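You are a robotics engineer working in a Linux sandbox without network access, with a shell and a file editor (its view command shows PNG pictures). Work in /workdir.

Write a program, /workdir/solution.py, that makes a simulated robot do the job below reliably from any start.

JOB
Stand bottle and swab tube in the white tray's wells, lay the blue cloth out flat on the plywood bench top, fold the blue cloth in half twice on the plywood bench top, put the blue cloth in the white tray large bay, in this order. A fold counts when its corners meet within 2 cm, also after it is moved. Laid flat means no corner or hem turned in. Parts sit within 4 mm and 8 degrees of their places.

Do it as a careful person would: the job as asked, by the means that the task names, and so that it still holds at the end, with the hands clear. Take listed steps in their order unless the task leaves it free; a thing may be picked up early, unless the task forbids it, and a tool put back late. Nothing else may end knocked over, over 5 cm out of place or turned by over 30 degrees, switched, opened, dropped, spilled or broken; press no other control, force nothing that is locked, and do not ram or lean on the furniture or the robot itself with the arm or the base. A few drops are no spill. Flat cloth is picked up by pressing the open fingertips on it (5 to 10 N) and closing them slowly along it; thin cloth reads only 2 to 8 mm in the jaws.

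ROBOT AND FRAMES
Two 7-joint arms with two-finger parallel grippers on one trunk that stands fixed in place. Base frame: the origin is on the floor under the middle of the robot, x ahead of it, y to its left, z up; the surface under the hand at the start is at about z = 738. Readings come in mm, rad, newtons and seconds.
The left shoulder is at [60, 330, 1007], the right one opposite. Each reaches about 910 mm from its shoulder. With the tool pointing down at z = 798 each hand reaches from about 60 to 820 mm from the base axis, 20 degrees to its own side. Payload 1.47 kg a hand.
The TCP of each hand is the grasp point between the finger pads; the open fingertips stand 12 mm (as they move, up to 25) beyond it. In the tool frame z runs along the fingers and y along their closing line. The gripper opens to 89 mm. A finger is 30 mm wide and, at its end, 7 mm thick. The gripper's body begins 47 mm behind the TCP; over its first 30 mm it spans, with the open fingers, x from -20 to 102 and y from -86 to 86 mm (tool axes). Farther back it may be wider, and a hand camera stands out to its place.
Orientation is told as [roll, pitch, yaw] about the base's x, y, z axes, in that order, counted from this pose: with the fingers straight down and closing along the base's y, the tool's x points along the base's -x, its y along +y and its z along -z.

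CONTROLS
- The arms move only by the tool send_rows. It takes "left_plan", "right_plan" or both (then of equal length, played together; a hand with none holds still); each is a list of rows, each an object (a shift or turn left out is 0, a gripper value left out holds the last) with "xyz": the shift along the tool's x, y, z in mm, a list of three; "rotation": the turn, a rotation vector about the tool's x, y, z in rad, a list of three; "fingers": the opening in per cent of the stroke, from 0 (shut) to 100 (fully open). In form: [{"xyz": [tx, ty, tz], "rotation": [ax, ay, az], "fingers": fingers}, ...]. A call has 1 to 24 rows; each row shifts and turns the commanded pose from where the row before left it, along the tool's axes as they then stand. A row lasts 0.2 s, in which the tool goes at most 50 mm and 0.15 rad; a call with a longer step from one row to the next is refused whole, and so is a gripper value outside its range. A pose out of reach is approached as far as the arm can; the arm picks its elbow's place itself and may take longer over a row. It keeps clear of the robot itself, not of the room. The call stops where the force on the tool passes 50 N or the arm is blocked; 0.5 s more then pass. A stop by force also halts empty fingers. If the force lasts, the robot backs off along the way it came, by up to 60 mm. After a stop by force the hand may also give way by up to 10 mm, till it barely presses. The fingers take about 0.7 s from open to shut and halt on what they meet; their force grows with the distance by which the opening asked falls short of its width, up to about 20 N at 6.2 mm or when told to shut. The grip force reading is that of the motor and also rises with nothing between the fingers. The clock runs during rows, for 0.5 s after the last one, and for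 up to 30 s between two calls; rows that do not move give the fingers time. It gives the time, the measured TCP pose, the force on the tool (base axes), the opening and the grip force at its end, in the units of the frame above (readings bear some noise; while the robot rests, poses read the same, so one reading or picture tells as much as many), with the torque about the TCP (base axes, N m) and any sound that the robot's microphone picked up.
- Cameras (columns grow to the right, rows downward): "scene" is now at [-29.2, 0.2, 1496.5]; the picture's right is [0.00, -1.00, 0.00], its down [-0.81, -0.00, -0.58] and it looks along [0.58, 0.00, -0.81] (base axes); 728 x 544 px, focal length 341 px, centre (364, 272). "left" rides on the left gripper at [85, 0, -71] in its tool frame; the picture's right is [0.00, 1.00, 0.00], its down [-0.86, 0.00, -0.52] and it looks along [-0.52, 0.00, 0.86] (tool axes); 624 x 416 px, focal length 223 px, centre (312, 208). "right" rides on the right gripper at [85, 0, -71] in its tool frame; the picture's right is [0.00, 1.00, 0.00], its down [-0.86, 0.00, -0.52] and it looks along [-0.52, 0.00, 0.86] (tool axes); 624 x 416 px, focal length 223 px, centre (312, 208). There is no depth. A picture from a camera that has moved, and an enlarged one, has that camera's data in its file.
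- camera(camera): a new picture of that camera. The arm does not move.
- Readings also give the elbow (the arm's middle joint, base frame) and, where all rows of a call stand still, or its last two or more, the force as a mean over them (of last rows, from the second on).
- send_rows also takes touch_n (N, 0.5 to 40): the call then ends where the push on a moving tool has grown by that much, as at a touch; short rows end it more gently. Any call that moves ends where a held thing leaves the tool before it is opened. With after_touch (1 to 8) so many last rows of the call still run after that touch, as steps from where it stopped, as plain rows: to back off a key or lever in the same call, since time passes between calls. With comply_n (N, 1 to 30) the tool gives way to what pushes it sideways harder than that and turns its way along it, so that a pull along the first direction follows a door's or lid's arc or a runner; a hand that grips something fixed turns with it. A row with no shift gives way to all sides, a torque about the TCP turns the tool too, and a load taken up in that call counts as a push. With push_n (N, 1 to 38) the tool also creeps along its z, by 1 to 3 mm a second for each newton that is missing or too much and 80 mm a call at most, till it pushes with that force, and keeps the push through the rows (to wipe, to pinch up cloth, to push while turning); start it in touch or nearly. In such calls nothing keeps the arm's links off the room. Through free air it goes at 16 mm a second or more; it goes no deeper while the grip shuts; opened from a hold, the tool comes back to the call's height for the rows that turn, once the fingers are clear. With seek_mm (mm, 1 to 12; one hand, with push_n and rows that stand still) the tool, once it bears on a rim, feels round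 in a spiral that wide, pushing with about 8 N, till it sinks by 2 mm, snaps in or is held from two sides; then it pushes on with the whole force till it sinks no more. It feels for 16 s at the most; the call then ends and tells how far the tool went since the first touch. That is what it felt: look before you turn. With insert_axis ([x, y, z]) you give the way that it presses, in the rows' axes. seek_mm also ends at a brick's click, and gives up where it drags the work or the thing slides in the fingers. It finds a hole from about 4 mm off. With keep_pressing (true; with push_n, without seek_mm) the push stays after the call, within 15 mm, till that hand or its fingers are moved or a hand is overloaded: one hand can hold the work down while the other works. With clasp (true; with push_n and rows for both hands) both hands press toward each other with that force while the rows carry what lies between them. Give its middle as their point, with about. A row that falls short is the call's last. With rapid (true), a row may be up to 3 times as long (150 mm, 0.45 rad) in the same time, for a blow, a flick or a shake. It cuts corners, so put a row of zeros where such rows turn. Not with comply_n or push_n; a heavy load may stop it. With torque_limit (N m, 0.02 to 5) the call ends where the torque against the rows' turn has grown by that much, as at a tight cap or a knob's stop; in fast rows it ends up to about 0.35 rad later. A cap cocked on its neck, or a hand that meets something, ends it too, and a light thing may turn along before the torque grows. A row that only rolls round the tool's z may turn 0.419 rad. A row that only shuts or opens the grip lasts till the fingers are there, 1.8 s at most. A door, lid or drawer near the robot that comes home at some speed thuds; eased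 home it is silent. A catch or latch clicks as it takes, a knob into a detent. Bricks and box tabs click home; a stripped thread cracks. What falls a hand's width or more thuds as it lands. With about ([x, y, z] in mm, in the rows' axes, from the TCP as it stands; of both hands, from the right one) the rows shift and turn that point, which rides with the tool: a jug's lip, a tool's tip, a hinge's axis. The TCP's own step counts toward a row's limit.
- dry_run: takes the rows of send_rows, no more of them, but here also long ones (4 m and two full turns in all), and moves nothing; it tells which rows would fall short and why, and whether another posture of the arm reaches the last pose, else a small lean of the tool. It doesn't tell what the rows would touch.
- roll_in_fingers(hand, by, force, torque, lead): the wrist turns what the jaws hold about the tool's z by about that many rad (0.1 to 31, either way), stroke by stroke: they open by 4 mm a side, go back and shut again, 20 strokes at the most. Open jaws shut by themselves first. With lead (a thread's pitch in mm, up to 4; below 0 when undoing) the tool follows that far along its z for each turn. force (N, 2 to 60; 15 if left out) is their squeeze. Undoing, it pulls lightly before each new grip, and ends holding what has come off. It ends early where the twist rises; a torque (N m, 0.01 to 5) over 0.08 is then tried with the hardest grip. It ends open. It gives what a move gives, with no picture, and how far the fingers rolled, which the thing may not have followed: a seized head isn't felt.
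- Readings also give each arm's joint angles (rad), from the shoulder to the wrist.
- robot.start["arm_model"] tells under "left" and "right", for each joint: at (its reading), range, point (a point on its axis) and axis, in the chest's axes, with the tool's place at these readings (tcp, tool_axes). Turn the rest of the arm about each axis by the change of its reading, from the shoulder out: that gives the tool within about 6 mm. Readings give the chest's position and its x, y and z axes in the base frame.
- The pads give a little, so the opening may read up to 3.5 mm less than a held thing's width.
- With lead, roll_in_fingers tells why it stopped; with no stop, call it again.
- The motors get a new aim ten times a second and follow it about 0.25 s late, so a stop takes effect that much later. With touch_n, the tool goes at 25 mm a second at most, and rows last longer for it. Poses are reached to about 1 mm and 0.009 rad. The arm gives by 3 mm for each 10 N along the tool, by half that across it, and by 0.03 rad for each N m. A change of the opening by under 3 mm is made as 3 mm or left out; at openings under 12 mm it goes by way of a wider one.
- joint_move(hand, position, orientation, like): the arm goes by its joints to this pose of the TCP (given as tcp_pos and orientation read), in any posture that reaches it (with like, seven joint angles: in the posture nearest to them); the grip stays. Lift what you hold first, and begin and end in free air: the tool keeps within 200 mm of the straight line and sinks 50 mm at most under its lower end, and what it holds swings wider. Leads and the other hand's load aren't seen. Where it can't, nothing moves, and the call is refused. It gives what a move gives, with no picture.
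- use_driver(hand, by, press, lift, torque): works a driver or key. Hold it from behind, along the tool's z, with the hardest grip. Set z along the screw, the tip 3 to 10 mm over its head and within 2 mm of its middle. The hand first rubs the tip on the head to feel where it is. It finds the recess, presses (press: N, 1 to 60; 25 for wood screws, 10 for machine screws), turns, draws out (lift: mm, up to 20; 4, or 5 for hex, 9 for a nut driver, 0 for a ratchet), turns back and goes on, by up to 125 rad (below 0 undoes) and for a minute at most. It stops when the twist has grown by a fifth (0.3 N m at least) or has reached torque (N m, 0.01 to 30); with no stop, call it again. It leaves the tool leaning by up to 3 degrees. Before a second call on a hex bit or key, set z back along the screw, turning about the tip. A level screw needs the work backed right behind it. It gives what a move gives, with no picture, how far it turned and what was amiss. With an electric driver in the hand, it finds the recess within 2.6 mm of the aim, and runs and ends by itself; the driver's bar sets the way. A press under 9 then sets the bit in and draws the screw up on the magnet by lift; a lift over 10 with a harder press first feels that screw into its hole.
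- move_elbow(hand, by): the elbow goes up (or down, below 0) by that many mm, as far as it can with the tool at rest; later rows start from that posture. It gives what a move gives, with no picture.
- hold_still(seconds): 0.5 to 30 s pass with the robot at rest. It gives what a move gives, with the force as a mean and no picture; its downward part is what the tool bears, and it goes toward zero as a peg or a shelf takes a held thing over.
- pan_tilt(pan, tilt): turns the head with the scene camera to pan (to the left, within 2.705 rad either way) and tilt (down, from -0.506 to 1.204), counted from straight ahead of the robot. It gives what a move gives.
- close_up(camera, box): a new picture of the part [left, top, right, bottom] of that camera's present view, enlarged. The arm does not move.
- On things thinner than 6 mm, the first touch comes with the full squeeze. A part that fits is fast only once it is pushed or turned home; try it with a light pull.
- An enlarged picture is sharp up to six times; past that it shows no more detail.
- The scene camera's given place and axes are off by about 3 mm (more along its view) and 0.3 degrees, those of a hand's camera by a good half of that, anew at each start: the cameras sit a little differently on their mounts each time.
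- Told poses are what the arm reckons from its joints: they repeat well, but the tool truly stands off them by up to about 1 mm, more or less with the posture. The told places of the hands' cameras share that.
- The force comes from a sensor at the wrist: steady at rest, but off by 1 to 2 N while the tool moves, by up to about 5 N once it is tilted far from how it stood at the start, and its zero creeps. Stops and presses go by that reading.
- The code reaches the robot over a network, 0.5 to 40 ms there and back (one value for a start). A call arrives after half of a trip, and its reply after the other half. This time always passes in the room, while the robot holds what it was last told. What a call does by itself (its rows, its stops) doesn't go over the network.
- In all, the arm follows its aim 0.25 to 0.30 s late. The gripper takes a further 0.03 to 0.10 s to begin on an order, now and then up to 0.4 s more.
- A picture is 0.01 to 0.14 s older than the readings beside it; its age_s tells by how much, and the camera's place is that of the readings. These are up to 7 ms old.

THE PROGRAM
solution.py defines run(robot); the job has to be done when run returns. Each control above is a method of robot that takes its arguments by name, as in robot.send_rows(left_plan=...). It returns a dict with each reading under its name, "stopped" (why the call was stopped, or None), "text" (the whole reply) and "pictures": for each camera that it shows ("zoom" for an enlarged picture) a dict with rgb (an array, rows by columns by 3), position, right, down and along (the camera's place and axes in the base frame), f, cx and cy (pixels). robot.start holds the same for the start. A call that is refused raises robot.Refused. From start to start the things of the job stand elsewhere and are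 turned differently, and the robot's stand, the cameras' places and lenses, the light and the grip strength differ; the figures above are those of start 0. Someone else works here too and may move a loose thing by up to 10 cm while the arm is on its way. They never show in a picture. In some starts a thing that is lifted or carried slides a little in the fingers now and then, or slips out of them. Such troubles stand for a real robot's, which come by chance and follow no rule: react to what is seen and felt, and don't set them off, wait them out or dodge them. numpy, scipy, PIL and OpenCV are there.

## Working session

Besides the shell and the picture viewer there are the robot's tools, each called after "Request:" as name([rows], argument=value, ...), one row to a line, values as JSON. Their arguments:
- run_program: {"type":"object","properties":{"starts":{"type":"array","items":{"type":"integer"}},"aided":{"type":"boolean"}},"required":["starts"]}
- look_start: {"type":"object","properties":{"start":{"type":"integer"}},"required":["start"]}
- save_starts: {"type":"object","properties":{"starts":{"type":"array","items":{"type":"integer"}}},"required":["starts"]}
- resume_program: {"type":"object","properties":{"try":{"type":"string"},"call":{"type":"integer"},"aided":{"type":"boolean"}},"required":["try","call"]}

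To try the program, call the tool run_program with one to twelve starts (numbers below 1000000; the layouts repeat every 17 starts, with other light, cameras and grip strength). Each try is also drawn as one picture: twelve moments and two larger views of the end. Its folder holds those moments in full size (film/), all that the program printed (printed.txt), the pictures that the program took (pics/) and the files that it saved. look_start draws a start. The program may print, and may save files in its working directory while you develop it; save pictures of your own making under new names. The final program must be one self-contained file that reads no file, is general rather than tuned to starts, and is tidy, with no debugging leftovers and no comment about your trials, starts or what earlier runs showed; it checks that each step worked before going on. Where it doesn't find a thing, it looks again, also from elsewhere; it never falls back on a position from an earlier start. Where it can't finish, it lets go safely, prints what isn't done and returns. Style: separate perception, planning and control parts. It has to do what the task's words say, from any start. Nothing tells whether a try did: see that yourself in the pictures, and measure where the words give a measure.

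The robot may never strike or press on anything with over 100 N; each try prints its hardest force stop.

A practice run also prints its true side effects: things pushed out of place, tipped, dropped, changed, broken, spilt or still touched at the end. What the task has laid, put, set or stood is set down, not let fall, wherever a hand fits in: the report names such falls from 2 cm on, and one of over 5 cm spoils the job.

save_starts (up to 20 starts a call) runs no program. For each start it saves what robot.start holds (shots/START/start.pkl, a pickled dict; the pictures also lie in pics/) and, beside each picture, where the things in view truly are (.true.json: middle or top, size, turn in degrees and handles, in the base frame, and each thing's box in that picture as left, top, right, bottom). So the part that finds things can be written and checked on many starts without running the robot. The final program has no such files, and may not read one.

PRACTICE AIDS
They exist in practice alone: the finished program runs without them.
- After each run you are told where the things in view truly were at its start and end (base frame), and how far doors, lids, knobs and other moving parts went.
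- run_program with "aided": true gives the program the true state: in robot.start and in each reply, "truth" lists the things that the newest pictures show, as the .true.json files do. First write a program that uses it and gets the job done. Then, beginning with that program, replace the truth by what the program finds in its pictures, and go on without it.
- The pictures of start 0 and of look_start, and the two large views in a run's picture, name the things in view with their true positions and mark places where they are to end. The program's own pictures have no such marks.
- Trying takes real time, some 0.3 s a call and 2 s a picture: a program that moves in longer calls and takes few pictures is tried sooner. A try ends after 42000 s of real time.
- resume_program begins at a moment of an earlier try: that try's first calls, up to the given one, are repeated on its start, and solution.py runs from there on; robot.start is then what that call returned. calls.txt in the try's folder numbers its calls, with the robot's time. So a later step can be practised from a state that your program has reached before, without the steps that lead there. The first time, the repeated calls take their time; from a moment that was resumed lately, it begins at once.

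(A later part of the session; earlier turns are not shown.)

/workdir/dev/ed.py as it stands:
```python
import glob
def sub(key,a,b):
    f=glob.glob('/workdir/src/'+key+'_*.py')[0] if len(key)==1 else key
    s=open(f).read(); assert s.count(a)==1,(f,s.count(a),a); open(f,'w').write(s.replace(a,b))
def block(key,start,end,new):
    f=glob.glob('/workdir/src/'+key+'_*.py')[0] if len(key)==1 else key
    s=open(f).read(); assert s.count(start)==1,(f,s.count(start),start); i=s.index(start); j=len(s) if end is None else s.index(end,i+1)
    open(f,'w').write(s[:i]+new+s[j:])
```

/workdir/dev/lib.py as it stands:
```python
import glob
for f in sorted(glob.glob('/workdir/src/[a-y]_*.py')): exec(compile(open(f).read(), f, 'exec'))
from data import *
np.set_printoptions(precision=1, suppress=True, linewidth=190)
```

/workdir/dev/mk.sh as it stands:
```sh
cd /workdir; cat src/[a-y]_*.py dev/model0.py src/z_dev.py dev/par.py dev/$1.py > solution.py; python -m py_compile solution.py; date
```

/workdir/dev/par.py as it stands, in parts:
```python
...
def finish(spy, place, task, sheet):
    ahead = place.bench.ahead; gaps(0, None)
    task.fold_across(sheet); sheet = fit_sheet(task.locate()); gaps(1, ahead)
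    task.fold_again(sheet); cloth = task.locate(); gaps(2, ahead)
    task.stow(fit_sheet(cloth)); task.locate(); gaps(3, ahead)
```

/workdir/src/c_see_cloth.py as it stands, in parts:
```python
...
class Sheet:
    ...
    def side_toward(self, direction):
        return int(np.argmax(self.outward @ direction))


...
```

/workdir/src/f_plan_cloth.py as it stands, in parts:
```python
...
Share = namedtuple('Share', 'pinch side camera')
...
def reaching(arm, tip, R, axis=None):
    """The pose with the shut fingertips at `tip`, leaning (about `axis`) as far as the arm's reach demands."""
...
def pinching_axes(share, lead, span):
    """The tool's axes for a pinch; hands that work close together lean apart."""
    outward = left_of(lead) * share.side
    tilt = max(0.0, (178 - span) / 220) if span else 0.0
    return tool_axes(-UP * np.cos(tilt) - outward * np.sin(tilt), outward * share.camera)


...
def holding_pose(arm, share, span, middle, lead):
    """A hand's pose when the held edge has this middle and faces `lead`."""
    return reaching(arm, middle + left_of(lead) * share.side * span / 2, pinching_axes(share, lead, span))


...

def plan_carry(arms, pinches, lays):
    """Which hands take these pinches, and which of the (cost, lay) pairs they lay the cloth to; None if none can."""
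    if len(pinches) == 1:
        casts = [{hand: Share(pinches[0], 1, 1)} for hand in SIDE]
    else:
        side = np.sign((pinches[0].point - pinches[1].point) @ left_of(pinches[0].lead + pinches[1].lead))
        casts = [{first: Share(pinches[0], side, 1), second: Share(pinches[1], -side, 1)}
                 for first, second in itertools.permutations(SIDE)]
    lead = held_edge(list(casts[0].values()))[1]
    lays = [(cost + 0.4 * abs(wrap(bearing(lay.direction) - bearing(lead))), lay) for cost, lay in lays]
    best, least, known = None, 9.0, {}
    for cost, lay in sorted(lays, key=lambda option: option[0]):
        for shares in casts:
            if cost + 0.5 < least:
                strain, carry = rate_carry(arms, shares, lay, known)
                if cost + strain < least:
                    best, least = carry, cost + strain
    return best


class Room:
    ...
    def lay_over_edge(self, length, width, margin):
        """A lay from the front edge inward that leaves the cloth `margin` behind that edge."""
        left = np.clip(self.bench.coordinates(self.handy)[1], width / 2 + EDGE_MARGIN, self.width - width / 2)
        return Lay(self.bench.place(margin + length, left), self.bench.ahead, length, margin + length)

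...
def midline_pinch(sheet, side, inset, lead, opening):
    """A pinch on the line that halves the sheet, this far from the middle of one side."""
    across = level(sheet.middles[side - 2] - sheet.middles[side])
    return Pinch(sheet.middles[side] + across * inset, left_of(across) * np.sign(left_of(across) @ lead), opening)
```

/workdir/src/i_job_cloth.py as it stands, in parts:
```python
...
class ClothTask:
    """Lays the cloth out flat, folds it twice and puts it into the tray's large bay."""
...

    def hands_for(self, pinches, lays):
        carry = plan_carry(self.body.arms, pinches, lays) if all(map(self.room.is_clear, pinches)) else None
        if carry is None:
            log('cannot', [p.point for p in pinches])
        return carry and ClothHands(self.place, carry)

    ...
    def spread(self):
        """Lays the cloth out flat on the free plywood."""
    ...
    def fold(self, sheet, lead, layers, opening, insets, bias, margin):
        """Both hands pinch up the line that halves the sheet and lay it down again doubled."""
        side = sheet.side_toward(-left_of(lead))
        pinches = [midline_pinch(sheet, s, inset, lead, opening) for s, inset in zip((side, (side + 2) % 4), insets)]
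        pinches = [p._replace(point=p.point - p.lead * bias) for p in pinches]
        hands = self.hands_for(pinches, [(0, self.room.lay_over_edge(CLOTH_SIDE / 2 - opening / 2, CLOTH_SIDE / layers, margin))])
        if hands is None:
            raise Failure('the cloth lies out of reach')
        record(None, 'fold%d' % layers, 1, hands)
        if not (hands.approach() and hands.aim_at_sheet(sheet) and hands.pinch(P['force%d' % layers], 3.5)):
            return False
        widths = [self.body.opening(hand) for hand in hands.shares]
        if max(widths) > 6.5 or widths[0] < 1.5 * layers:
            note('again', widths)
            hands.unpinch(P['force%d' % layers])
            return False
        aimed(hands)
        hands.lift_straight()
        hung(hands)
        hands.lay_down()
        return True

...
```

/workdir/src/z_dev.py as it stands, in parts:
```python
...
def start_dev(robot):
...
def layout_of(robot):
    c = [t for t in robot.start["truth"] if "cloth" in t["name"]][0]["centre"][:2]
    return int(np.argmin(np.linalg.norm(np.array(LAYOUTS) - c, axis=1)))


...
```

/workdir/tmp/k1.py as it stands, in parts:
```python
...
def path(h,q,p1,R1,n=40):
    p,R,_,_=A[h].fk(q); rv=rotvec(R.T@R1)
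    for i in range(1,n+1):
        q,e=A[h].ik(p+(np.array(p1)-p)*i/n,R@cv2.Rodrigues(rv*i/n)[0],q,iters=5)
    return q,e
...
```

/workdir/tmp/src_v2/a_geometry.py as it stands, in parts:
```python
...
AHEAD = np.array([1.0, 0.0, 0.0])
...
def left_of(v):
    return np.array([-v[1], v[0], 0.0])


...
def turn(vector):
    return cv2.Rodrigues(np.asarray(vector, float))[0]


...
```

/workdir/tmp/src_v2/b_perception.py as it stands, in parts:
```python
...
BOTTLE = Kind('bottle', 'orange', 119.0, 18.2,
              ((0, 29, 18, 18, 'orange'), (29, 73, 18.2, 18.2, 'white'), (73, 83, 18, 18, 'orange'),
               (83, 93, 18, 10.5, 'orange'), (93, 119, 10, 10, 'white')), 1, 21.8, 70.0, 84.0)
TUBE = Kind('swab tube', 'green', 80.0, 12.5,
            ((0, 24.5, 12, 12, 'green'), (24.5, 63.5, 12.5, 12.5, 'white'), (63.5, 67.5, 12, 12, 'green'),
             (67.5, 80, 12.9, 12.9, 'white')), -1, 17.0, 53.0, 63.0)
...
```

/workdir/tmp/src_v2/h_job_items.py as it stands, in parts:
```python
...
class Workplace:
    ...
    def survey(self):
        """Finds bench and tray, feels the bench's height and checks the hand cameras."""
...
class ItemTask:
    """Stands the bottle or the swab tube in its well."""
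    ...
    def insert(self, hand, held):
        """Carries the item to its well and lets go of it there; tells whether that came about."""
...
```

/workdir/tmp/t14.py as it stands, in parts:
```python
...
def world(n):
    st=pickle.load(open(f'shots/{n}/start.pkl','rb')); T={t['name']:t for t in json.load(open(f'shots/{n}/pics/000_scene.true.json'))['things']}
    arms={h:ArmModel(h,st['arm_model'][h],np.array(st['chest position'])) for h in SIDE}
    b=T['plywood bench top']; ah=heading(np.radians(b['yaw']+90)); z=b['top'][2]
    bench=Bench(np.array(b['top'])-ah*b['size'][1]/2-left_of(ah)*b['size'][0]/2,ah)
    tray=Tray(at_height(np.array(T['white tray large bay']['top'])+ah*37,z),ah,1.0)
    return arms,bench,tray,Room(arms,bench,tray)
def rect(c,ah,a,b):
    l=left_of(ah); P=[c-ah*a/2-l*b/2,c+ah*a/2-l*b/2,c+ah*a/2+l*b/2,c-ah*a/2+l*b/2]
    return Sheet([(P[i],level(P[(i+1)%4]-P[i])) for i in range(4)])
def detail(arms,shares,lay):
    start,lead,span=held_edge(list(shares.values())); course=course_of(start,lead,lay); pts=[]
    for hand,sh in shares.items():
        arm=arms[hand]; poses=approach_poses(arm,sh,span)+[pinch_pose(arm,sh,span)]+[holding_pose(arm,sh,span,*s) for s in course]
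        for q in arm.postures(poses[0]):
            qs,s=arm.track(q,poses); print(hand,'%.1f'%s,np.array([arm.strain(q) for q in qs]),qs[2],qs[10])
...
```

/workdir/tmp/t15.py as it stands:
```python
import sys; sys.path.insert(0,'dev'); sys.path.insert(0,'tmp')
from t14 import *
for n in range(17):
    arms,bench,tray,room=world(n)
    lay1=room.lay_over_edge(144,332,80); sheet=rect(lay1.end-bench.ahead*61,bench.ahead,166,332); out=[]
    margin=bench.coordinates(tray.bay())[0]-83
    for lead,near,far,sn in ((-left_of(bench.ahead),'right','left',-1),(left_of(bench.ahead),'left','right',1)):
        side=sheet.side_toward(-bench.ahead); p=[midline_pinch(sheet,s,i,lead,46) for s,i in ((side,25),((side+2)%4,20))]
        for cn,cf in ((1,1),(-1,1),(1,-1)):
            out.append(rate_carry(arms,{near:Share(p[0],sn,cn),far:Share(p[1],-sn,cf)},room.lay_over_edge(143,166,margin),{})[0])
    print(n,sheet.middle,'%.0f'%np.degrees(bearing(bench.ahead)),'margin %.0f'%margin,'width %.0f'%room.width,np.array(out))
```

```bash
cd /workdir && cat > tmp/t16.py <<'E'
import sys; sys.path.insert(0,'dev'); sys.path.insert(0,'tmp')
from t14 import *
for n in (3,9):
    arms,bench,tray,room=world(n)
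    lay1=room.lay_over_edge(144,332,80); sheet=rect(lay1.end-bench.ahead*61,bench.ahead,166,332); out=[]
    lead=-left_of(bench.ahead); side=sheet.side_toward(-bench.ahead); p=[midline_pinch(sheet,s,i,lead,46) for s,i in ((side,25),((side+2)%4,20))]
    detail(arms,{'right':Share(p[0],-1,-1),'left':Share(p[1],1,1)},room.lay_over_edge(143,166,80))
print(arms['right'].low,arms['right'].high)
E
python tmp/t16.py
```

```text
right 3.2 [0.  0.  0.  0.  0.  0.  0.3 0.4 0.2 1.3 3.2 0.  0.  0. ] [ 0.4  0.2  0.5  2.5 -0.9  0.4  1.7] [ 1.2 -0.5  0.   3.   0.3  0.3 -0.6]
right 2.4 [0.  0.  0.4 0.  0.  0.  0.2 0.2 0.  1.  2.4 0.  0.  0. ] [ 1.5  0.2 -0.5  2.6 -0.4  0.3  1.4] [ 1.9 -0.7 -1.   3.  -0.9  0.5  0.2]
right 2.8 [0.  0.5 1.  0.7 0.  0.  0.2 0.4 0.1 1.1 2.8 0.  0.  0. ] [-1.  -0.5  2.1  2.5  0.6  0.3  0.7] [ 0.9 -0.5  0.4  3.   0.6  0.4 -0.8]
right 4.5 [0.  0.4 0.7 0.6 0.2 0.2 0.6 1.1 1.6 1.8 4.5 2.8 3.  3.2] [-0.5  1.5  1.6  2.5 -1.7  1.6  2. ] [-0.8  2.   1.7  2.9 -1.6  1.8  0.5]
left 2.6 [0.  0.  0.  0.  0.  0.  0.  0.  0.  1.  2.6 0.1 0.4 0.6] [ 0.2  0.7  0.6  1.8 -0.3  1.   0.8] [ 0.2 -1.   1.   3.   1.3  1.   1.7]
left 4.0 [0.  0.  0.1 0.1 0.  0.  0.  0.  0.2 1.7 4.  0.  0.  0. ] [ 0.9  0.6 -0.3  1.8  0.4  1.   0.4] [ 1.  -0.6  0.1  3.1  0.4  0.4  2.3]
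left 4.1 [0.  0.  0.  0.  0.  0.  0.  0.  0.1 1.9 4.1 0.  0.  0. ] [-0.2  1.   1.1  1.8 -0.8  1.2  1.1] [-1.7  0.7  2.5  3.1 -0.4  0.5  2.8]
right 1.9 [0.  0.  0.  0.  0.  0.  0.  0.1 0.  0.6 1.9 0.  0.  0. ] [ 0.4  0.3  0.4  2.4 -0.8  0.5  1.6] [ 1.  -0.4  0.   2.9  0.3  0.4 -0.8]
right 1.6 [0.  0.  0.4 0.1 0.  0.  0.  0.  0.  0.4 1.6 0.  0.  0. ] [ 1.4  0.3 -0.5  2.4 -0.3  0.3  1.2] [ 1.8 -0.6 -1.   2.9 -0.7  0.5 -0. ]
right 1.7 [0.  0.6 1.1 0.9 0.1 0.  0.  0.  0.  0.5 1.7 0.  0.  0. ] [-1.2 -0.5  2.2  2.4  0.4  0.3  0.7] [ 0.7 -0.4  0.3  2.9  0.6  0.4 -0.9]
right 2.2 [0.  0.  0.2 0.1 0.  0.  0.2 0.6 0.9 0.9 2.2 1.4 1.6 1.7] [-0.5  1.3  1.5  2.3 -1.7  1.4  1.9] [-0.9  1.8  1.8  2.8 -1.6  1.6  0.4]
left 1.5 [0.  0.  0.  0.  0.  0.  0.  0.  0.  0.4 1.5 0.  0.  0. ] [ 0.1  0.8  0.6  1.6 -0.3  1.1  0.7] [ 0.1 -0.7  0.9  2.9  1.1  0.8  1.6]
left 2.4 [0.  0.  0.  0.  0.  0.  0.  0.  0.  0.8 2.4 0.  0.  0. ] [ 0.8  0.7 -0.3  1.6  0.3  1.1  0.3] [ 1.  -0.5 -0.1  3.   0.3  0.5  2.1]
left 2.3 [0.  0.  0.  0.  0.  0.  0.  0.  0.  0.7 2.3 0.  0.  0. ] [-0.2  1.1  1.1  1.6 -0.8  1.3  1. ] [-1.7  0.6  2.4  3.  -0.4  0.5  2.6]
[-3.1 -2.  -3.1 -0.1 -3.1 -1.7 -3.1] [3.1 2.1 3.1 3.2 3.1 3.1 3.1]
```

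```bash
cd /workdir && python - <<'E'
import sys; sys.path.insert(0,'dev')
from ed import *
block('f','def holding_pose','def held_edge','''def holding_pose(arm, share, span, middle, lead):
    """A hand's pose when the held edge has this middle and faces `lead`; near the trunk the fingers point back."""
    back = turn(left_of(AHEAD) * np.clip((310 - middle[0]) / 300, 0, 0.45))
    return reaching(arm, middle + left_of(lead) * share.side * span / 2, back @ pinching_axes(share, lead, span))


''')
E
python tmp/t16.py; sed -i 's/for cn,cf in ((1,1),(-1,1),(1,-1))/for cn,cf in ((-1,1),)/' tmp/t15.py; python tmp/t15.py
```

```text
right 0.6 [0.  0.  0.  0.  0.  0.  0.1 0.1 0.  0.1 0.6 0.  0.  0. ] [ 0.4  0.2  0.5  2.5 -0.9  0.4  1.7] [ 1.2 -0.2 -0.3  2.8  0.6  0.8 -1.1]
right 0.6 [0.  0.  0.4 0.  0.  0.  0.1 0.1 0.  0.1 0.6 0.  0.  0. ] [ 1.5  0.2 -0.5  2.6 -0.4  0.3  1.4] [ 2.1 -0.9 -1.4  2.8 -0.6  0.7 -0.2]
right 1.0 [0.  0.5 1.  0.7 0.  0.  0.1 0.1 0.  0.1 0.5 0.  0.  0. ] [-1.  -0.5  2.1  2.5  0.6  0.3  0.7] [ 0.8 -0.2  0.1  2.8  0.8  0.8 -1.2]
right 3.6 [0.  0.4 0.7 0.6 0.2 0.2 0.7 1.2 1.9 3.3 3.6 2.3 2.4 2.6] [-0.5  1.5  1.6  2.5 -1.7  1.6  2. ] [-0.9  2.   1.6  2.7 -1.3  1.7  0.4]
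left 0.5 [0.  0.  0.  0.  0.  0.  0.  0.  0.  0.1 0.5 0.  0.  0. ] [ 0.2  0.7  0.6  1.8 -0.3  1.   0.8] [-0.1 -0.4  0.9  2.8  0.9  1.1  1.6]
left 0.8 [0.  0.  0.1 0.1 0.  0.  0.  0.  0.  0.2 0.8 0.  0.  0. ] [ 0.9  0.6 -0.3  1.8  0.4  1.   0.4] [ 1.  -0.3 -0.3  2.8  0.6  0.8  1.9]
left 1.1 [0.  0.  0.  0.  0.  0.  0.  0.  0.  0.3 1.1 0.  0.  0. ] [-0.2  1.   1.1  1.8 -0.8  1.2  1.1] [-1.3  0.6  2.   2.8 -0.   0.7  2.4]
right 0.5 [0.  0.  0.  0.  0.  0.  0.  0.1 0.  0.  0.5 0.  0.  0. ] [ 0.4  0.3  0.4  2.4 -0.8  0.5  1.6] [ 1.  -0.2 -0.2  2.8  0.5  0.7 -1. ]
right 0.5 [0.  0.  0.4 0.1 0.  0.  0.  0.  0.  0.  0.5 0.  0.  0. ] [ 1.4  0.3 -0.5  2.4 -0.3  0.3  1.2] [ 2.  -0.7 -1.3  2.8 -0.5  0.6 -0.3]
right 1.1 [0.  0.6 1.1 0.9 0.1 0.  0.  0.  0.  0.  0.4 0.  0.  0. ] [-1.2 -0.5  2.2  2.4  0.4  0.3  0.7] [ 0.7 -0.2  0.2  2.7  0.6  0.7 -1.1]
right 2.1 [0.  0.  0.2 0.1 0.  0.  0.2 0.6 0.9 1.2 2.1 1.6 1.8 1.9] [-0.5  1.3  1.5  2.3 -1.7  1.4  1.9] [-0.9  1.9  1.7  2.6 -1.4  1.6  0.3]
left 0.4 [0.  0.  0.  0.  0.  0.  0.  0.  0.  0.  0.4 0.  0.  0. ] [ 0.1  0.8  0.6  1.6 -0.3  1.1  0.7] [-0.1 -0.4  0.8  2.7  0.9  0.9  1.6]
left 0.6 [0.  0.  0.  0.  0.  0.  0.  0.  0.  0.1 0.6 0.  0.  0. ] [ 0.8  0.7 -0.3  1.6  0.3  1.1  0.3] [ 1.  -0.3 -0.3  2.8  0.5  0.7  1.9]
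left 0.7 [0.  0.  0.  0.  0.  0.  0.  0.  0.  0.1 0.7 0.  0.  0. ] [-0.2  1.1  1.1  1.6 -0.8  1.3  1. ] [-1.4  0.5  2.   2.8 -0.2  0.7  2.4]
[-3.1 -2.  -3.1 -0.1 -3.1 -1.7 -3.1] [3.1 2.1 3.1 3.2 3.1 3.1 3.1]
0 [441.3 -33.9 738. ] 1 margin 79 width 522 [1.9 1.9]
1 [ 495.8 -120.1  743. ] -6 margin 80 width 522 [1.5 1.6]
2 [447.2  -0.7 742. ] 4 margin 80 width 522 [1.8 1.9]
3 [380.8  -9.5 738. ] -3 margin 80 width 526 [2.1 2.1]
4 [458.6   0.2 733. ] -9 margin 80 width 525 [1.8 1.8]
5 [453.7 -20.7 744. ] -2 margin 81 width 524 [1.8 1.8]
6 [521.    6.5 734. ] 6 margin 80 width 524 [1.6 1.5]
7 [498.8   2.2 746. ] 3 margin 80 width 525 [1.7 1.7]
8 [432.9 -42.7 738. ] 9 margin 80 width 523 [1.8 1.8]
9 [433.8   1.5 745. ] -4 margin 80 width 523 [1.9 1.8]
10 [447.3 -40.5 741. ] 7 margin 80 width 523 [1.8 1.8]
11 [474.5  -0.4 742. ] -1 margin 81 width 525 [1.8 1.8]
12 [458.   -0.1 741. ] 0 margin 80 width 523 [1.9 1.9]
13 [488.8   6.  737. ] 12 margin 80 width 523 [1.6 1.7]
14 [432.6 -17.8 730. ] 2 margin 79 width 523 [2. 2.]
15 [414.    3.1 732. ] -4 margin 80 width 526 [2. 2.]
16 [421.1 -24.7 740. ] 5 margin 80 width 523 [1.9 1.9]
```

```bash
cd /workdir && python - <<'E'
import sys; sys.path.insert(0,'dev')
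from ed import *
sub('f','def plan_carry(arms, pinches, lays):','def plan_carry(arms, pinches, lays, camera):')
sub('f','casts = [{first: Share(pinches[0], side, 1),','casts = [{first: Share(pinches[0], side, camera),')
sub('i','def hands_for(self, pinches, lays):','def hands_for(self, pinches, lays, camera=1):')
sub('i','plan_carry(self.body.arms, pinches, lays) if','plan_carry(self.body.arms, pinches, lays, camera) if')
sub('i','CLOTH_SIDE / layers, margin))])','CLOTH_SIDE / layers, margin))], 1 if layers == 1 else -1)')
E
cat > dev/x5.py <<'E'
def run(robot):
    spy, place = start_dev(robot)
    try:
        n = layout_of(robot)
        place.survey()
        ok = [ItemTask(place, kind).run() for kind in (BOTTLE, TUBE)]
        if not all(ok): print('items', ok)
        task = ClothTask(place)
        finish(spy, place, task, task.spread())
    except Failure as e: print(e)
    except Exception:
        print(traceback.format_exc()[-500:])
E
bash dev/mk.sh x9
```

```text
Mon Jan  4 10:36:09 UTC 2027
```

Request:
resume_program(try="021_start9", call=205, aided=true)

```text
start 9: the program ran to its end; ended at 769 s after 213 calls; force stops 0; side effects: none; picture: runs/033_start9/film.png
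truly, at the start (base frame, mm): orange cleaner bottle middle [377.0, -159.0, 764.0], turned -95.0 degrees; green swab tube middle [368.0, -230.0, 758.0], turned -112.0 degrees; blue cloth middle [539.0, -197.0, 766.0], its own corners [[655.0, -269.0, 746.0], [617.0, -182.0, 746.0], [471.0, -121.0, 750.0], [481.0, -253.0, 752.0]], 28% lying open; plywood bench top top [683.0, 240.0, 745.0], turned -94.0 degrees; white tray large bay top [458.0, 355.0, 749.0], turned -94.0 degrees; white cleaning tray middle [495.0, 353.0, 760.0], turned -94.0 degrees
truly, at the end (base frame, mm): orange cleaner bottle middle [609.0, 398.0, 809.0], turned -80.0 degrees; green swab tube middle [597.0, 294.0, 790.0], turned -66.0 degrees; blue cloth middle [442.0, 287.0, 759.0], its own corners [[470.0, 133.0, 746.0], [457.0, 139.0, 760.0], [359.0, 288.0, 761.0], [368.0, 282.0, 766.0]], 35% lying open; plywood bench top top [683.0, 240.0, 745.0], turned -94.0 degrees; white tray large bay top [456.0, 360.0, 749.0], turned -96.0 degrees; white cleaning tray middle [493.0, 356.0, 760.0], turned -96.0 degrees; test monitor middle [649.0, -659.0, 842.0], turned -94.0 degrees
98 z1,27,5,1 diag 469 445 S(4 3 p0) 98 S(3 11 p4) 99 p 98 D 99 z1,25,1,1 diag 470 443 S(4 3 p0) 99 S(11 4 p2) 100 z1,22,1,1 diag 470 461 fold1 aim -2 -2 o 2.3 2.1 52 G1 (0 0 1) (1 2 0) fold2 [684] again [2.3, 2.9] 50 fold2 aim -1 -1 o 3.9 3.1 26 G2=22 (-17 -14 0) (-6 -7 6) (-1 -5 5) stow o 2.1 35 G3=191 (-13 -5 -14) (101 135 6) (110 140 1)
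```

```bash
cd /workdir && ls runs/033_start9/*.pkl | xargs -n1 basename | tr '\n' ' '; grep -n ">>" runs/033_start9/log.txt | cut -c1-230 | tail -42; cat dev/view.py
```

```text
act017.pkl act021.pkl act037.pkl act046.pkl act050.pkl act059.pkl snap001_scene.pkl snap002_scene.pkl snap003_scene.pkl snap004_scene.pkl snap005_scene.pkl snap006_right.pkl snap007_left.pkl snap008_right.pkl snap009_left.pkl snap010_scene.pkl snap011_scene.pkl snap012_right.pkl snap013_left.pkl snap014_right.pkl snap015_left.pkl snap016_scene.pkl snap017_scene.pkl snap018_right.pkl snap019_left.pkl snap020_scene.pkl snap021_scene.pkl snap022_right.pkl snap023_left.pkl snap024_scene.pkl snap025_scene.pkl snap026_right.pkl snap027_left.pkl snap028_right.pkl snap029_left.pkl snap030_scene.pkl snap031_scene.pkl snap032_right.pkl snap033_left.pkl snap034_right.pkl snap035_left.pkl snap036_scene.pkl snap037_scene.pkl snap038_right.pkl snap039_left.pkl snap040_right_pinched.pkl snap041_left_pinched.pkl snap042_scene_pinched.pkl snap043_scene_hung.pkl snap044_right_hung.pkl snap045_scene.pkl snap046_scene.pkl snap047_right.pkl snap048_left.pkl snap049_scene.pkl snap050_scene.pkl snap051_right.pkl snap052_left.pkl snap053_right_pinched.pkl snap054_left_pinched.pkl snap055_scene_pinched.pkl snap056_scene_hung.pkl snap057_right_hung.pkl snap058_scene.pkl snap059_scene.pkl snap060_left.pkl snap061_scene_hung.pkl snap062_left_hung.pkl snap063_scene.pkl snap064_scene.pkl snap065_scene.pkl snap066_scene.pkl 110:   >> shift {'right': array([0., 3., 0.]), 'left': array([-3.,  2.,  0.])}
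120:   >> balance [('right', [179.0, 52.0, -37.0], [-1.3, 0.4, -4.7], np.float64(-0.6)), ('left', [-30.0, 4.0, 20.0], [1.0, 0.2, -9.6], np.float64(0.3))]
127:   >> pinched [2.1, 3.6]
134:   >> span 301.2130608887821
155:   >> state A 0.97 [327.9 320.5 328.6 333.4] [9.4 9.5] [[363.0, -174.0, 746.0], [675.0, -164.0, 770.0], [701.0, 149.0, 748.0], [376.0, 160.0, 746.0]]
156:   >> #21 0.98 draw 1.00 rl 0:49 3:52 dir 178
166:   >> shift {'right': array([-4.,  2.,  0.]), 'left': array([-4.,  6.,  0.])}
190:   >> state A 0.98 [331.7 324.  329.7 330.5] [ 9. 10.] [[299.0, -174.0, 746.0], [613.0, -164.0, 770.0], [638.0, 152.0, 746.0], [310.0, 158.0, 746.0]]
196:   >> shift {'right': array([-5.,  1.,  0.])}
200:   >> shift {'left': array([-2.,  2.,  0.])}
226:   >> smoothed [3.605551275463989, 3.0] 0 [[300.0, -174.0, 746.0], [613.0, -164.0, 770.0], [640.0, 151.0, 748.0], [310.0, 158.0, 746.0]]
237:   >> state A 0.98 [331.7 324.6 329.4 330.3] [ 8.9 10.6] [[300.0, -174.0, 746.0], [613.0, -164.0, 770.0], [640.0, 151.0, 748.0], [310.0, 158.0, 746.0]]
243:   >> shift {'right': array([-4.,  3.,  0.])}
249:   >> shift {'left': array([-3.,  4.,  0.])}
275:   >> smoothed [11.045361017187261, 4.242640687119285] 2.082979914203958 [[304.0, -177.0, 746.0], [630.0, -177.0, 767.0], [642.0, 150.0, 746.0], [312.0, 156.0, 746.0]]
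288:   >> state A 0.99 [333.9 329.1 330.8 330.3] [6.4 3.8] [[304.0, -177.0, 746.0], [630.0, -177.0, 767.0], [642.0, 150.0, 746.0], [312.0, 156.0, 746.0]]
289:   >> #37 1.0 fold1 1.00 rl dir -5
294:   >> sheet shift [-3.4  2.9  0. ] [334.9 326.1 331.8 327.3]
296:   >> sheet shift [-2.8  6.1  0. ] [333.9 335.6 330.7 336.8]
306:   >> balance [('right', [-268.0, 125.0, -30.0], [1.5, 1.1, -9.9], np.float64(-0.1)), ('left', [121.0, 28.0, 0.0], [0.0, -0.6, -7.3], np.float64(0.2))]
313:   >> pinched [2.3, 2.1]
314:   >> layers [1. 0. 0. 1.]
343:   >> state A 0.50 [164.7 335.  164.7 333. ] [4.3 6. ] [[327.0, -156.0, 746.0], [328.0, -158.0, 746.0], [360.0, 175.0, 751.0], [360.0, 175.0, 752.0]]
344:   >> #46 0.52 fold2 1.00 rl dir -5
351:   >> sheet shift [-5.7  2.6  0. ] [171.7 339.  171.7 336.9]
353:   >> sheet shift [0.1 1.  0. ] [164.7 332.  164.7 330. ]
363:   >> balance [('right', [-75.0, -93.0, -29.0], [0.4, 1.2, -7.0], np.float64(0.6)), ('left', [130.0, -4.0, -61.0], [-2.2, -0.5, -6.9], np.float64(0.2))]
370:   >> pinched [2.3, 2.9]
371:   >> again [2.3, 2.9]
386:   >> state A 0.48 [167.1 313.6 164.4 333.4] [ 7.4 10.5] [[324.0, -141.0, 746.0], [331.0, -153.0, 746.0], [376.0, 178.0, 751.0], [372.0, 172.0, 751.0]]
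387:   >> #50 0.5 fold2 1.00 rl dir -5
392:   >> sheet shift [-5.2  1.8  0. ] [173.6 315.6 170.9 336.2]
394:   >> sheet shift [-3.8  1.3  0. ] [170.6 311.5 167.9 331.7]
404:   >> balance [('right', [-46.0, -63.0, -22.0], [0.1, 1.0, -7.5], np.float64(0.2)), ('left', [-18.0, -7.0, 15.0], [-1.1, -0.5, -5.0], np.float64(0.3))]
411:   >> pinched [3.9, 3.1]
412:   >> layers [1. 0. 3. 2.]
441:   >> state A 0.26 [176.5 163.9 171.7 168.6] [5.8 8.8] [[348.0, -82.0, 746.0], [332.0, -67.0, 746.0], [333.0, -72.0, 751.0], [337.0, -74.0, 752.0]]
442:   >> #59 0.26 stow 1.00 l dir 84
448:   >> sheet shift [-5.9  5.5  0. ] [182.5 168.5 177.6 173.4]
455:   >> balance [('left', [99.0, -11.0, 10.0], [0.9, -0.7, -3.5], np.float64(2.3))]
460:   >> pinched [2.1]
477:   >> state A 0.37 [163.7 181.3 272.1 276.8] [23.8 59.5] [[470.0, 133.0, 746.0], [457.0, 139.0, 760.0], [359.0, 288.0, 761.0], [368.0, 282.0, 766.0]]
import sys, glob, pickle, cv2, numpy as np, os
def load(f):
    d=pickle.load(open(f,'rb')); d['rgb']=cv2.imdecode(d['rgb'],1)[:,:,::-1].copy(); return d
def project(pic, P):
    d = np.atleast_2d(P) - pic['position']; z = d @ pic['along']
    return np.column_stack([pic['cx'] + pic['f'] * (d @ pic['right']) / z, pic['cy'] + pic['f'] * (d @ pic['down']) / z])
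def draw(f):
    d=load(f); im=d['rgb'][:,:,::-1].copy()
    for t in d['truth'] or []:
        if 'own_corners' in t:
            for i,(u,v) in enumerate(project(d,np.array(t['own_corners']))):
                if abs(u)<5000 and abs(v)<5000:
                    cv2.circle(im,(int(u),int(v)),3,(0,0,255),1); cv2.putText(im,str(i),(int(u)+4,int(v)-4),0,0.5,(0,0,255),1)
    return im
def grid(ims,labs,cols,w,out):
    h=int(w*max(i.shape[0]/i.shape[1] for i in ims)); res=[]
    for lab,i in zip(labs,ims):
        s=w/i.shape[1]; j=cv2.resize(i,(w,min(h,int(i.shape[0]*s))),interpolation=cv2.INTER_AREA if s<1 else cv2.INTER_CUBIC)
        k=np.zeros((h,w,3),np.uint8); k[:j.shape[0]]=j
        cv2.putText(k,lab,(3,14),0,0.45,(0,0,0),3); cv2.putText(k,lab,(3,14),0,0.45,(0,255,255),1); res.append(k)
    while len(res)%cols: res.append(res[0]*0)
    cv2.imwrite(out,np.vstack([np.hstack(res[i:i+cols]) for i in range(0,len(res),cols)]))
if __name__=='__main__':
    cols,w=int(sys.argv[1]),int(sys.argv[2])
    fs=sys.argv[3:] or sorted(glob.glob(sorted(glob.glob('runs/*'))[-1]+'/**/snap*.pkl',recursive=True))
    grid([draw(f) for f in fs],[f.split('/')[1][:3]+' '+os.path.basename(f)[4:-4] for f in fs],cols,w,'tmp/a.png')
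```

```bash
cd /workdir && R=runs/033_start9; python dev/view.py 3 560 $R/snap0{46,47,50,53,54,55,56,57,59,60,61,62}_*.pkl
```

```text
(no output)
```

View /workdir/tmp/a.png

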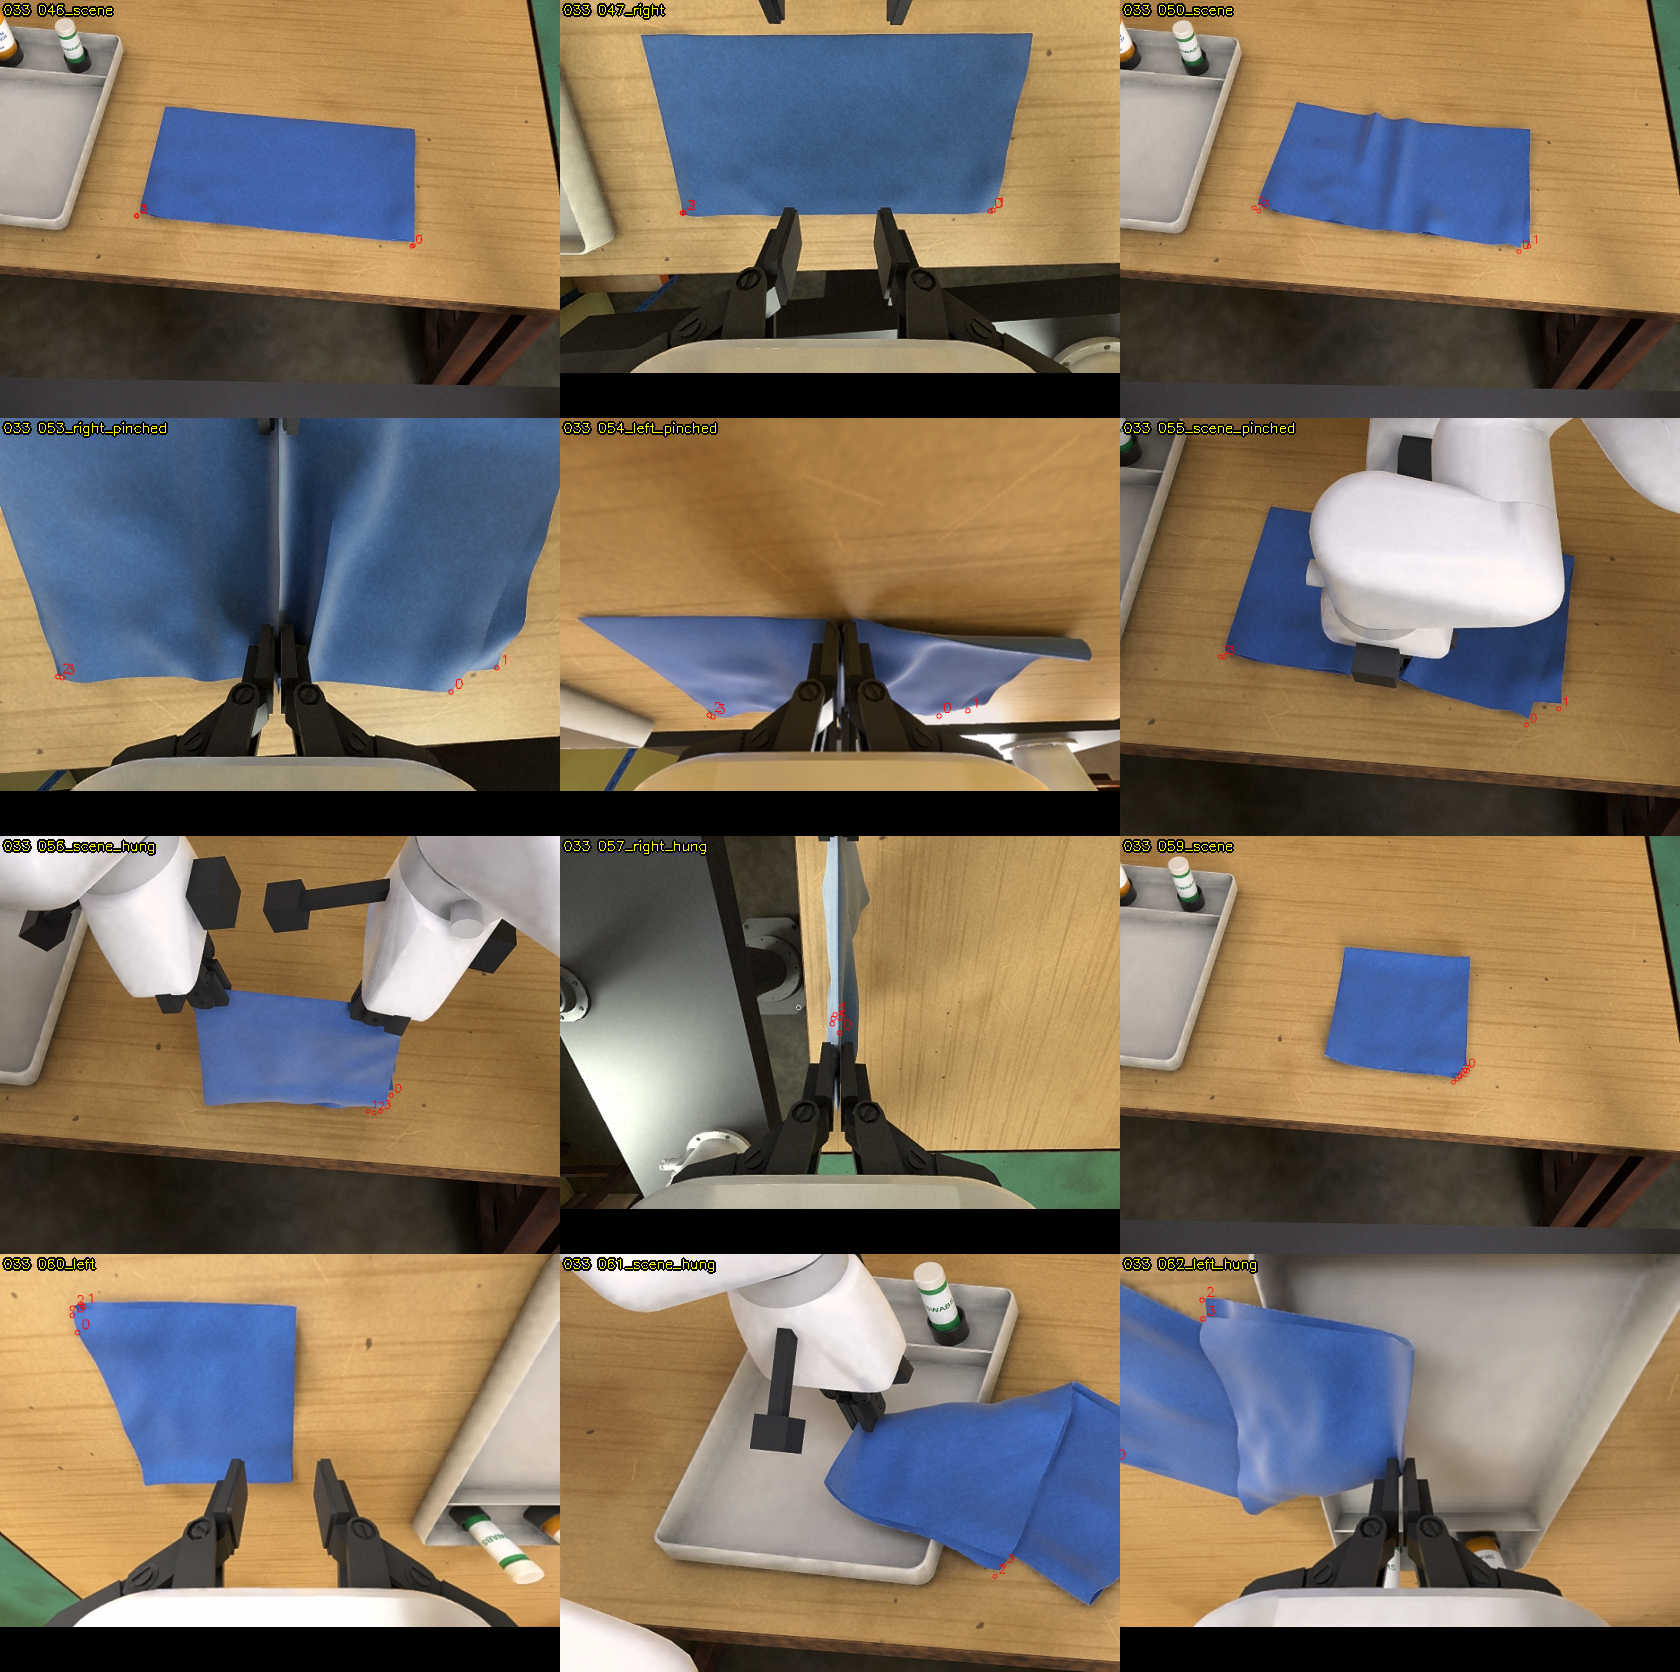

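```bash
cd /workdir && R=runs/033_start9; sed -n '332,372p' $R/log.txt | cut -c1-190; wc -l $R/calls.txt; head -3 $R/calls.txt; grep -n -i "camera\|close_up" $R/calls.txt | tail -24 | cut -c1-100
```

```text
150 send_rows t=655.8 wall 4.2 {'right_plan': 7, 'left_plan': 7} 
       left [530.3, 141.2, 874.3] F [-0.4, 0.0, 0.1] o 60.1 0.0 q [-0.3, 0.3, 0.8, 2.0, -0.3, 0.9, 2.1]
       right [506.4, -151.0, 875.7] F [-0.2, 0.0, -0.7] o 60.3 0.0 q [-0.5, 0.2, 0.9, 2.1, -0.2, 0.9, 2.2]
151 send_rows t=657.2 wall 0.7 {'left_plan': 4, 'right_plan': 4} 
       left [530.5, 141.8, 1015.3] F [-0.2, 0.1, 0.2] o 60.1 0.0 q [-0.4, 0.1, 0.8, 1.8, -0.1, 1.3, 1.9]
       right [506.0, -150.5, 1015.1] F [-0.4, -0.3, -0.3] o 60.3 0.0 q [-0.6, 0.0, 0.9, 1.9, -0.0, 1.2, 2.0]
152 send_rows t=661.3 wall 2.2 {'left_plan': 18, 'right_plan': 18} 
       left [329.5, 479.3, 1013.5] F [-0.5, 0.0, 0.0] o 60.1 0.1 q [-0.4, -0.6, -0.1, 2.4, -0.1, 1.3, -1.2]
       right [330.6, -480.9, 1014.7] F [-0.2, 0.2, -0.2] o 60.3 0.0 q [-0.4, -0.6, -0.1, 2.4, -0.1, 1.3, -1.2]
153 close_up scene snap 45 wall 0.8
154 close_up scene snap 46 wall 0.7
   >> state A 0.50 [164.7 335.  164.7 333. ] [4.3 6. ] [[327.0, -156.0, 746.0], [328.0, -158.0, 746.0], [360.0, 175.0, 751.0], [360.0, 175.0, 752.0]]
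   >> #46 0.52 fold2 1.00 rl dir -5
155 joint_move t=665.2 wall 1.9 {'hand': 'right'} 
       right [260.8, 18.4, 1016.6] F [-0.1, 0.0, -0.6] o 60.3 0.1 q [0.6, -0.4, 0.5, 2.3, -0.1, 1.1, 1.2]
156 send_rows t=669.2 wall 2.0 {'right_plan': 17, 'left_plan': 17} 
       left [496.2, -4.7, 857.8] F [-0.5, 0.1, 0.2] o 46.0 0.1 q [0.2, 0.6, 0.6, 1.6, -0.2, 1.3, 0.7]
       right [367.1, 7.3, 859.0] F [0.2, 0.1, -0.6] o 46.3 0.1 q [0.4, 0.0, 0.5, 2.4, -0.4, 0.6, 1.3]
157 camera right snap 47 wall 0.5
   >> sheet shift [-5.7  2.6  0. ] [171.7 339.  171.7 336.9]
158 camera left snap 48 wall 0.5
   >> sheet shift [0.1 1.  0. ] [164.7 332.  164.7 330. ]
159 send_rows t=671.0 wall 0.9 {'right_plan': 2, 'left_plan': 2} 
       left [497.8, -5.9, 804.5] F [-0.5, 0.0, 0.3] o 46.0 0.2 q [0.2, 0.7, 0.5, 1.6, -0.2, 1.1, 0.7]
       right [361.4, 10.2, 804.0] F [0.2, -0.2, -0.4] o 46.3 0.1 q [0.4, 0.2, 0.5, 2.4, -0.6, 0.5, 1.5]
160 send_rows t=672.9 wall 2.0 {'right_plan': 7, 'left_plan': 7, 'touch_n': 7} 
       left [496.6, -4.2, 773.6] F [-0.8, 0.1, 0.2] o 46.0 0.0 q [0.2, 0.7, 0.5, 1.7, -0.2, 1.0, 0.7]
       right [360.4, 10.8, 773.9] F [-0.1, -0.5, 0.6] o 46.3 0.2 q [0.5, 0.3, 0.4, 2.4, -0.7, 0.5, 1.6]
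161 send_rows t=673.8 wall 2.4 {'right_plan': 2, 'left_plan': 2, 'push_n': 7} 
       left [496.8, -4.5, 771.7] F [-1.3, 0.7, 7.4] o 46.3 0.7 q [0.2, 0.7, 0.5, 1.7, -0.3, 1.0, 0.7]
       right [361.1, 11.7, 773.5] F [-1.5, -1.6, 7.5] o 46.8 1.6 q [0.5, 0.3, 0.4, 2.4, -0.7, 0.5, 1.6]
   >> balance [('right', [-75.0, -93.0, -29.0], [0.4, 1.2, -7.0], np.float64(0.6)), ('left', [130.0, -4.0, -61.0], [-2.2, -0.5, -6.9], np.float64(0.2))]
162 send_rows t=678.0 wall 10.1 {'right_plan': 11, 'left_plan': 11, 'push_n': 7} 
       left [497.3, -4.8, 773.1] F [0.4, 0.3, 6.4] o 11.7 0.3 q [0.2, 0.7, 0.5, 1.7, -0.2, 1.0, 0.7]
       right [361.8, 12.0, 775.4] F [-0.3, 0.0, 6.9] o 11.2 0.1 q [0.5, 0.3, 0.4, 2.4, -0.7, 0.5, 1.6]
163 send_rows t=684.0 wall 20.5 {'right_plan': 3, 'left_plan': 3} 
       left [497.5, -4.5, 773.2] F [-0.4, 0.2, 5.1] o 2.9 24.1 q [0.2, 0.7, 0.5, 1.6, -0.2, 1.0, 0.7]
       right [361.6, 11.2, 775.1] F [0.0, -1.1, 5.1] o 2.3 4.8 q [0.5, 0.3, 0.4, 2.4, -0.7, 0.5, 1.6]
   >> pinched [2.3, 2.9]
   >> again [2.3, 2.9]
164 send_rows t=687.4 wall 8.5 {'right_plan': 8, 'left_plan': 8, 'push_n': 7} 
418 runs/033_start9/calls.txt
1 4.0 s send_rows
2 4.0 s close_up
3 4.2 s camera
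354:354 646.8 s close_up
355:355 646.8 s camera
361:361 661.3 s close_up
362:362 661.5 s close_up
365:365 669.2 s camera
366:366 669.2 s camera
376:376 694.4 s close_up
377:377 694.5 s close_up
379:379 699.7 s camera
380:380 699.8 s camera
386:386 715.2 s camera
387:387 715.2 s camera
388:388 715.2 s close_up
391:391 721.0 s close_up
392:392 721.0 s camera
398:398 736.2 s close_up
399:399 736.4 s close_up
402:402 741.4 s camera
409:409 758.5 s close_up
410:410 758.5 s camera
415:415 768.4 s close_up
416:416 768.5 s camera
417:417 768.5 s close_up
418:418 768.6 s close_up
```

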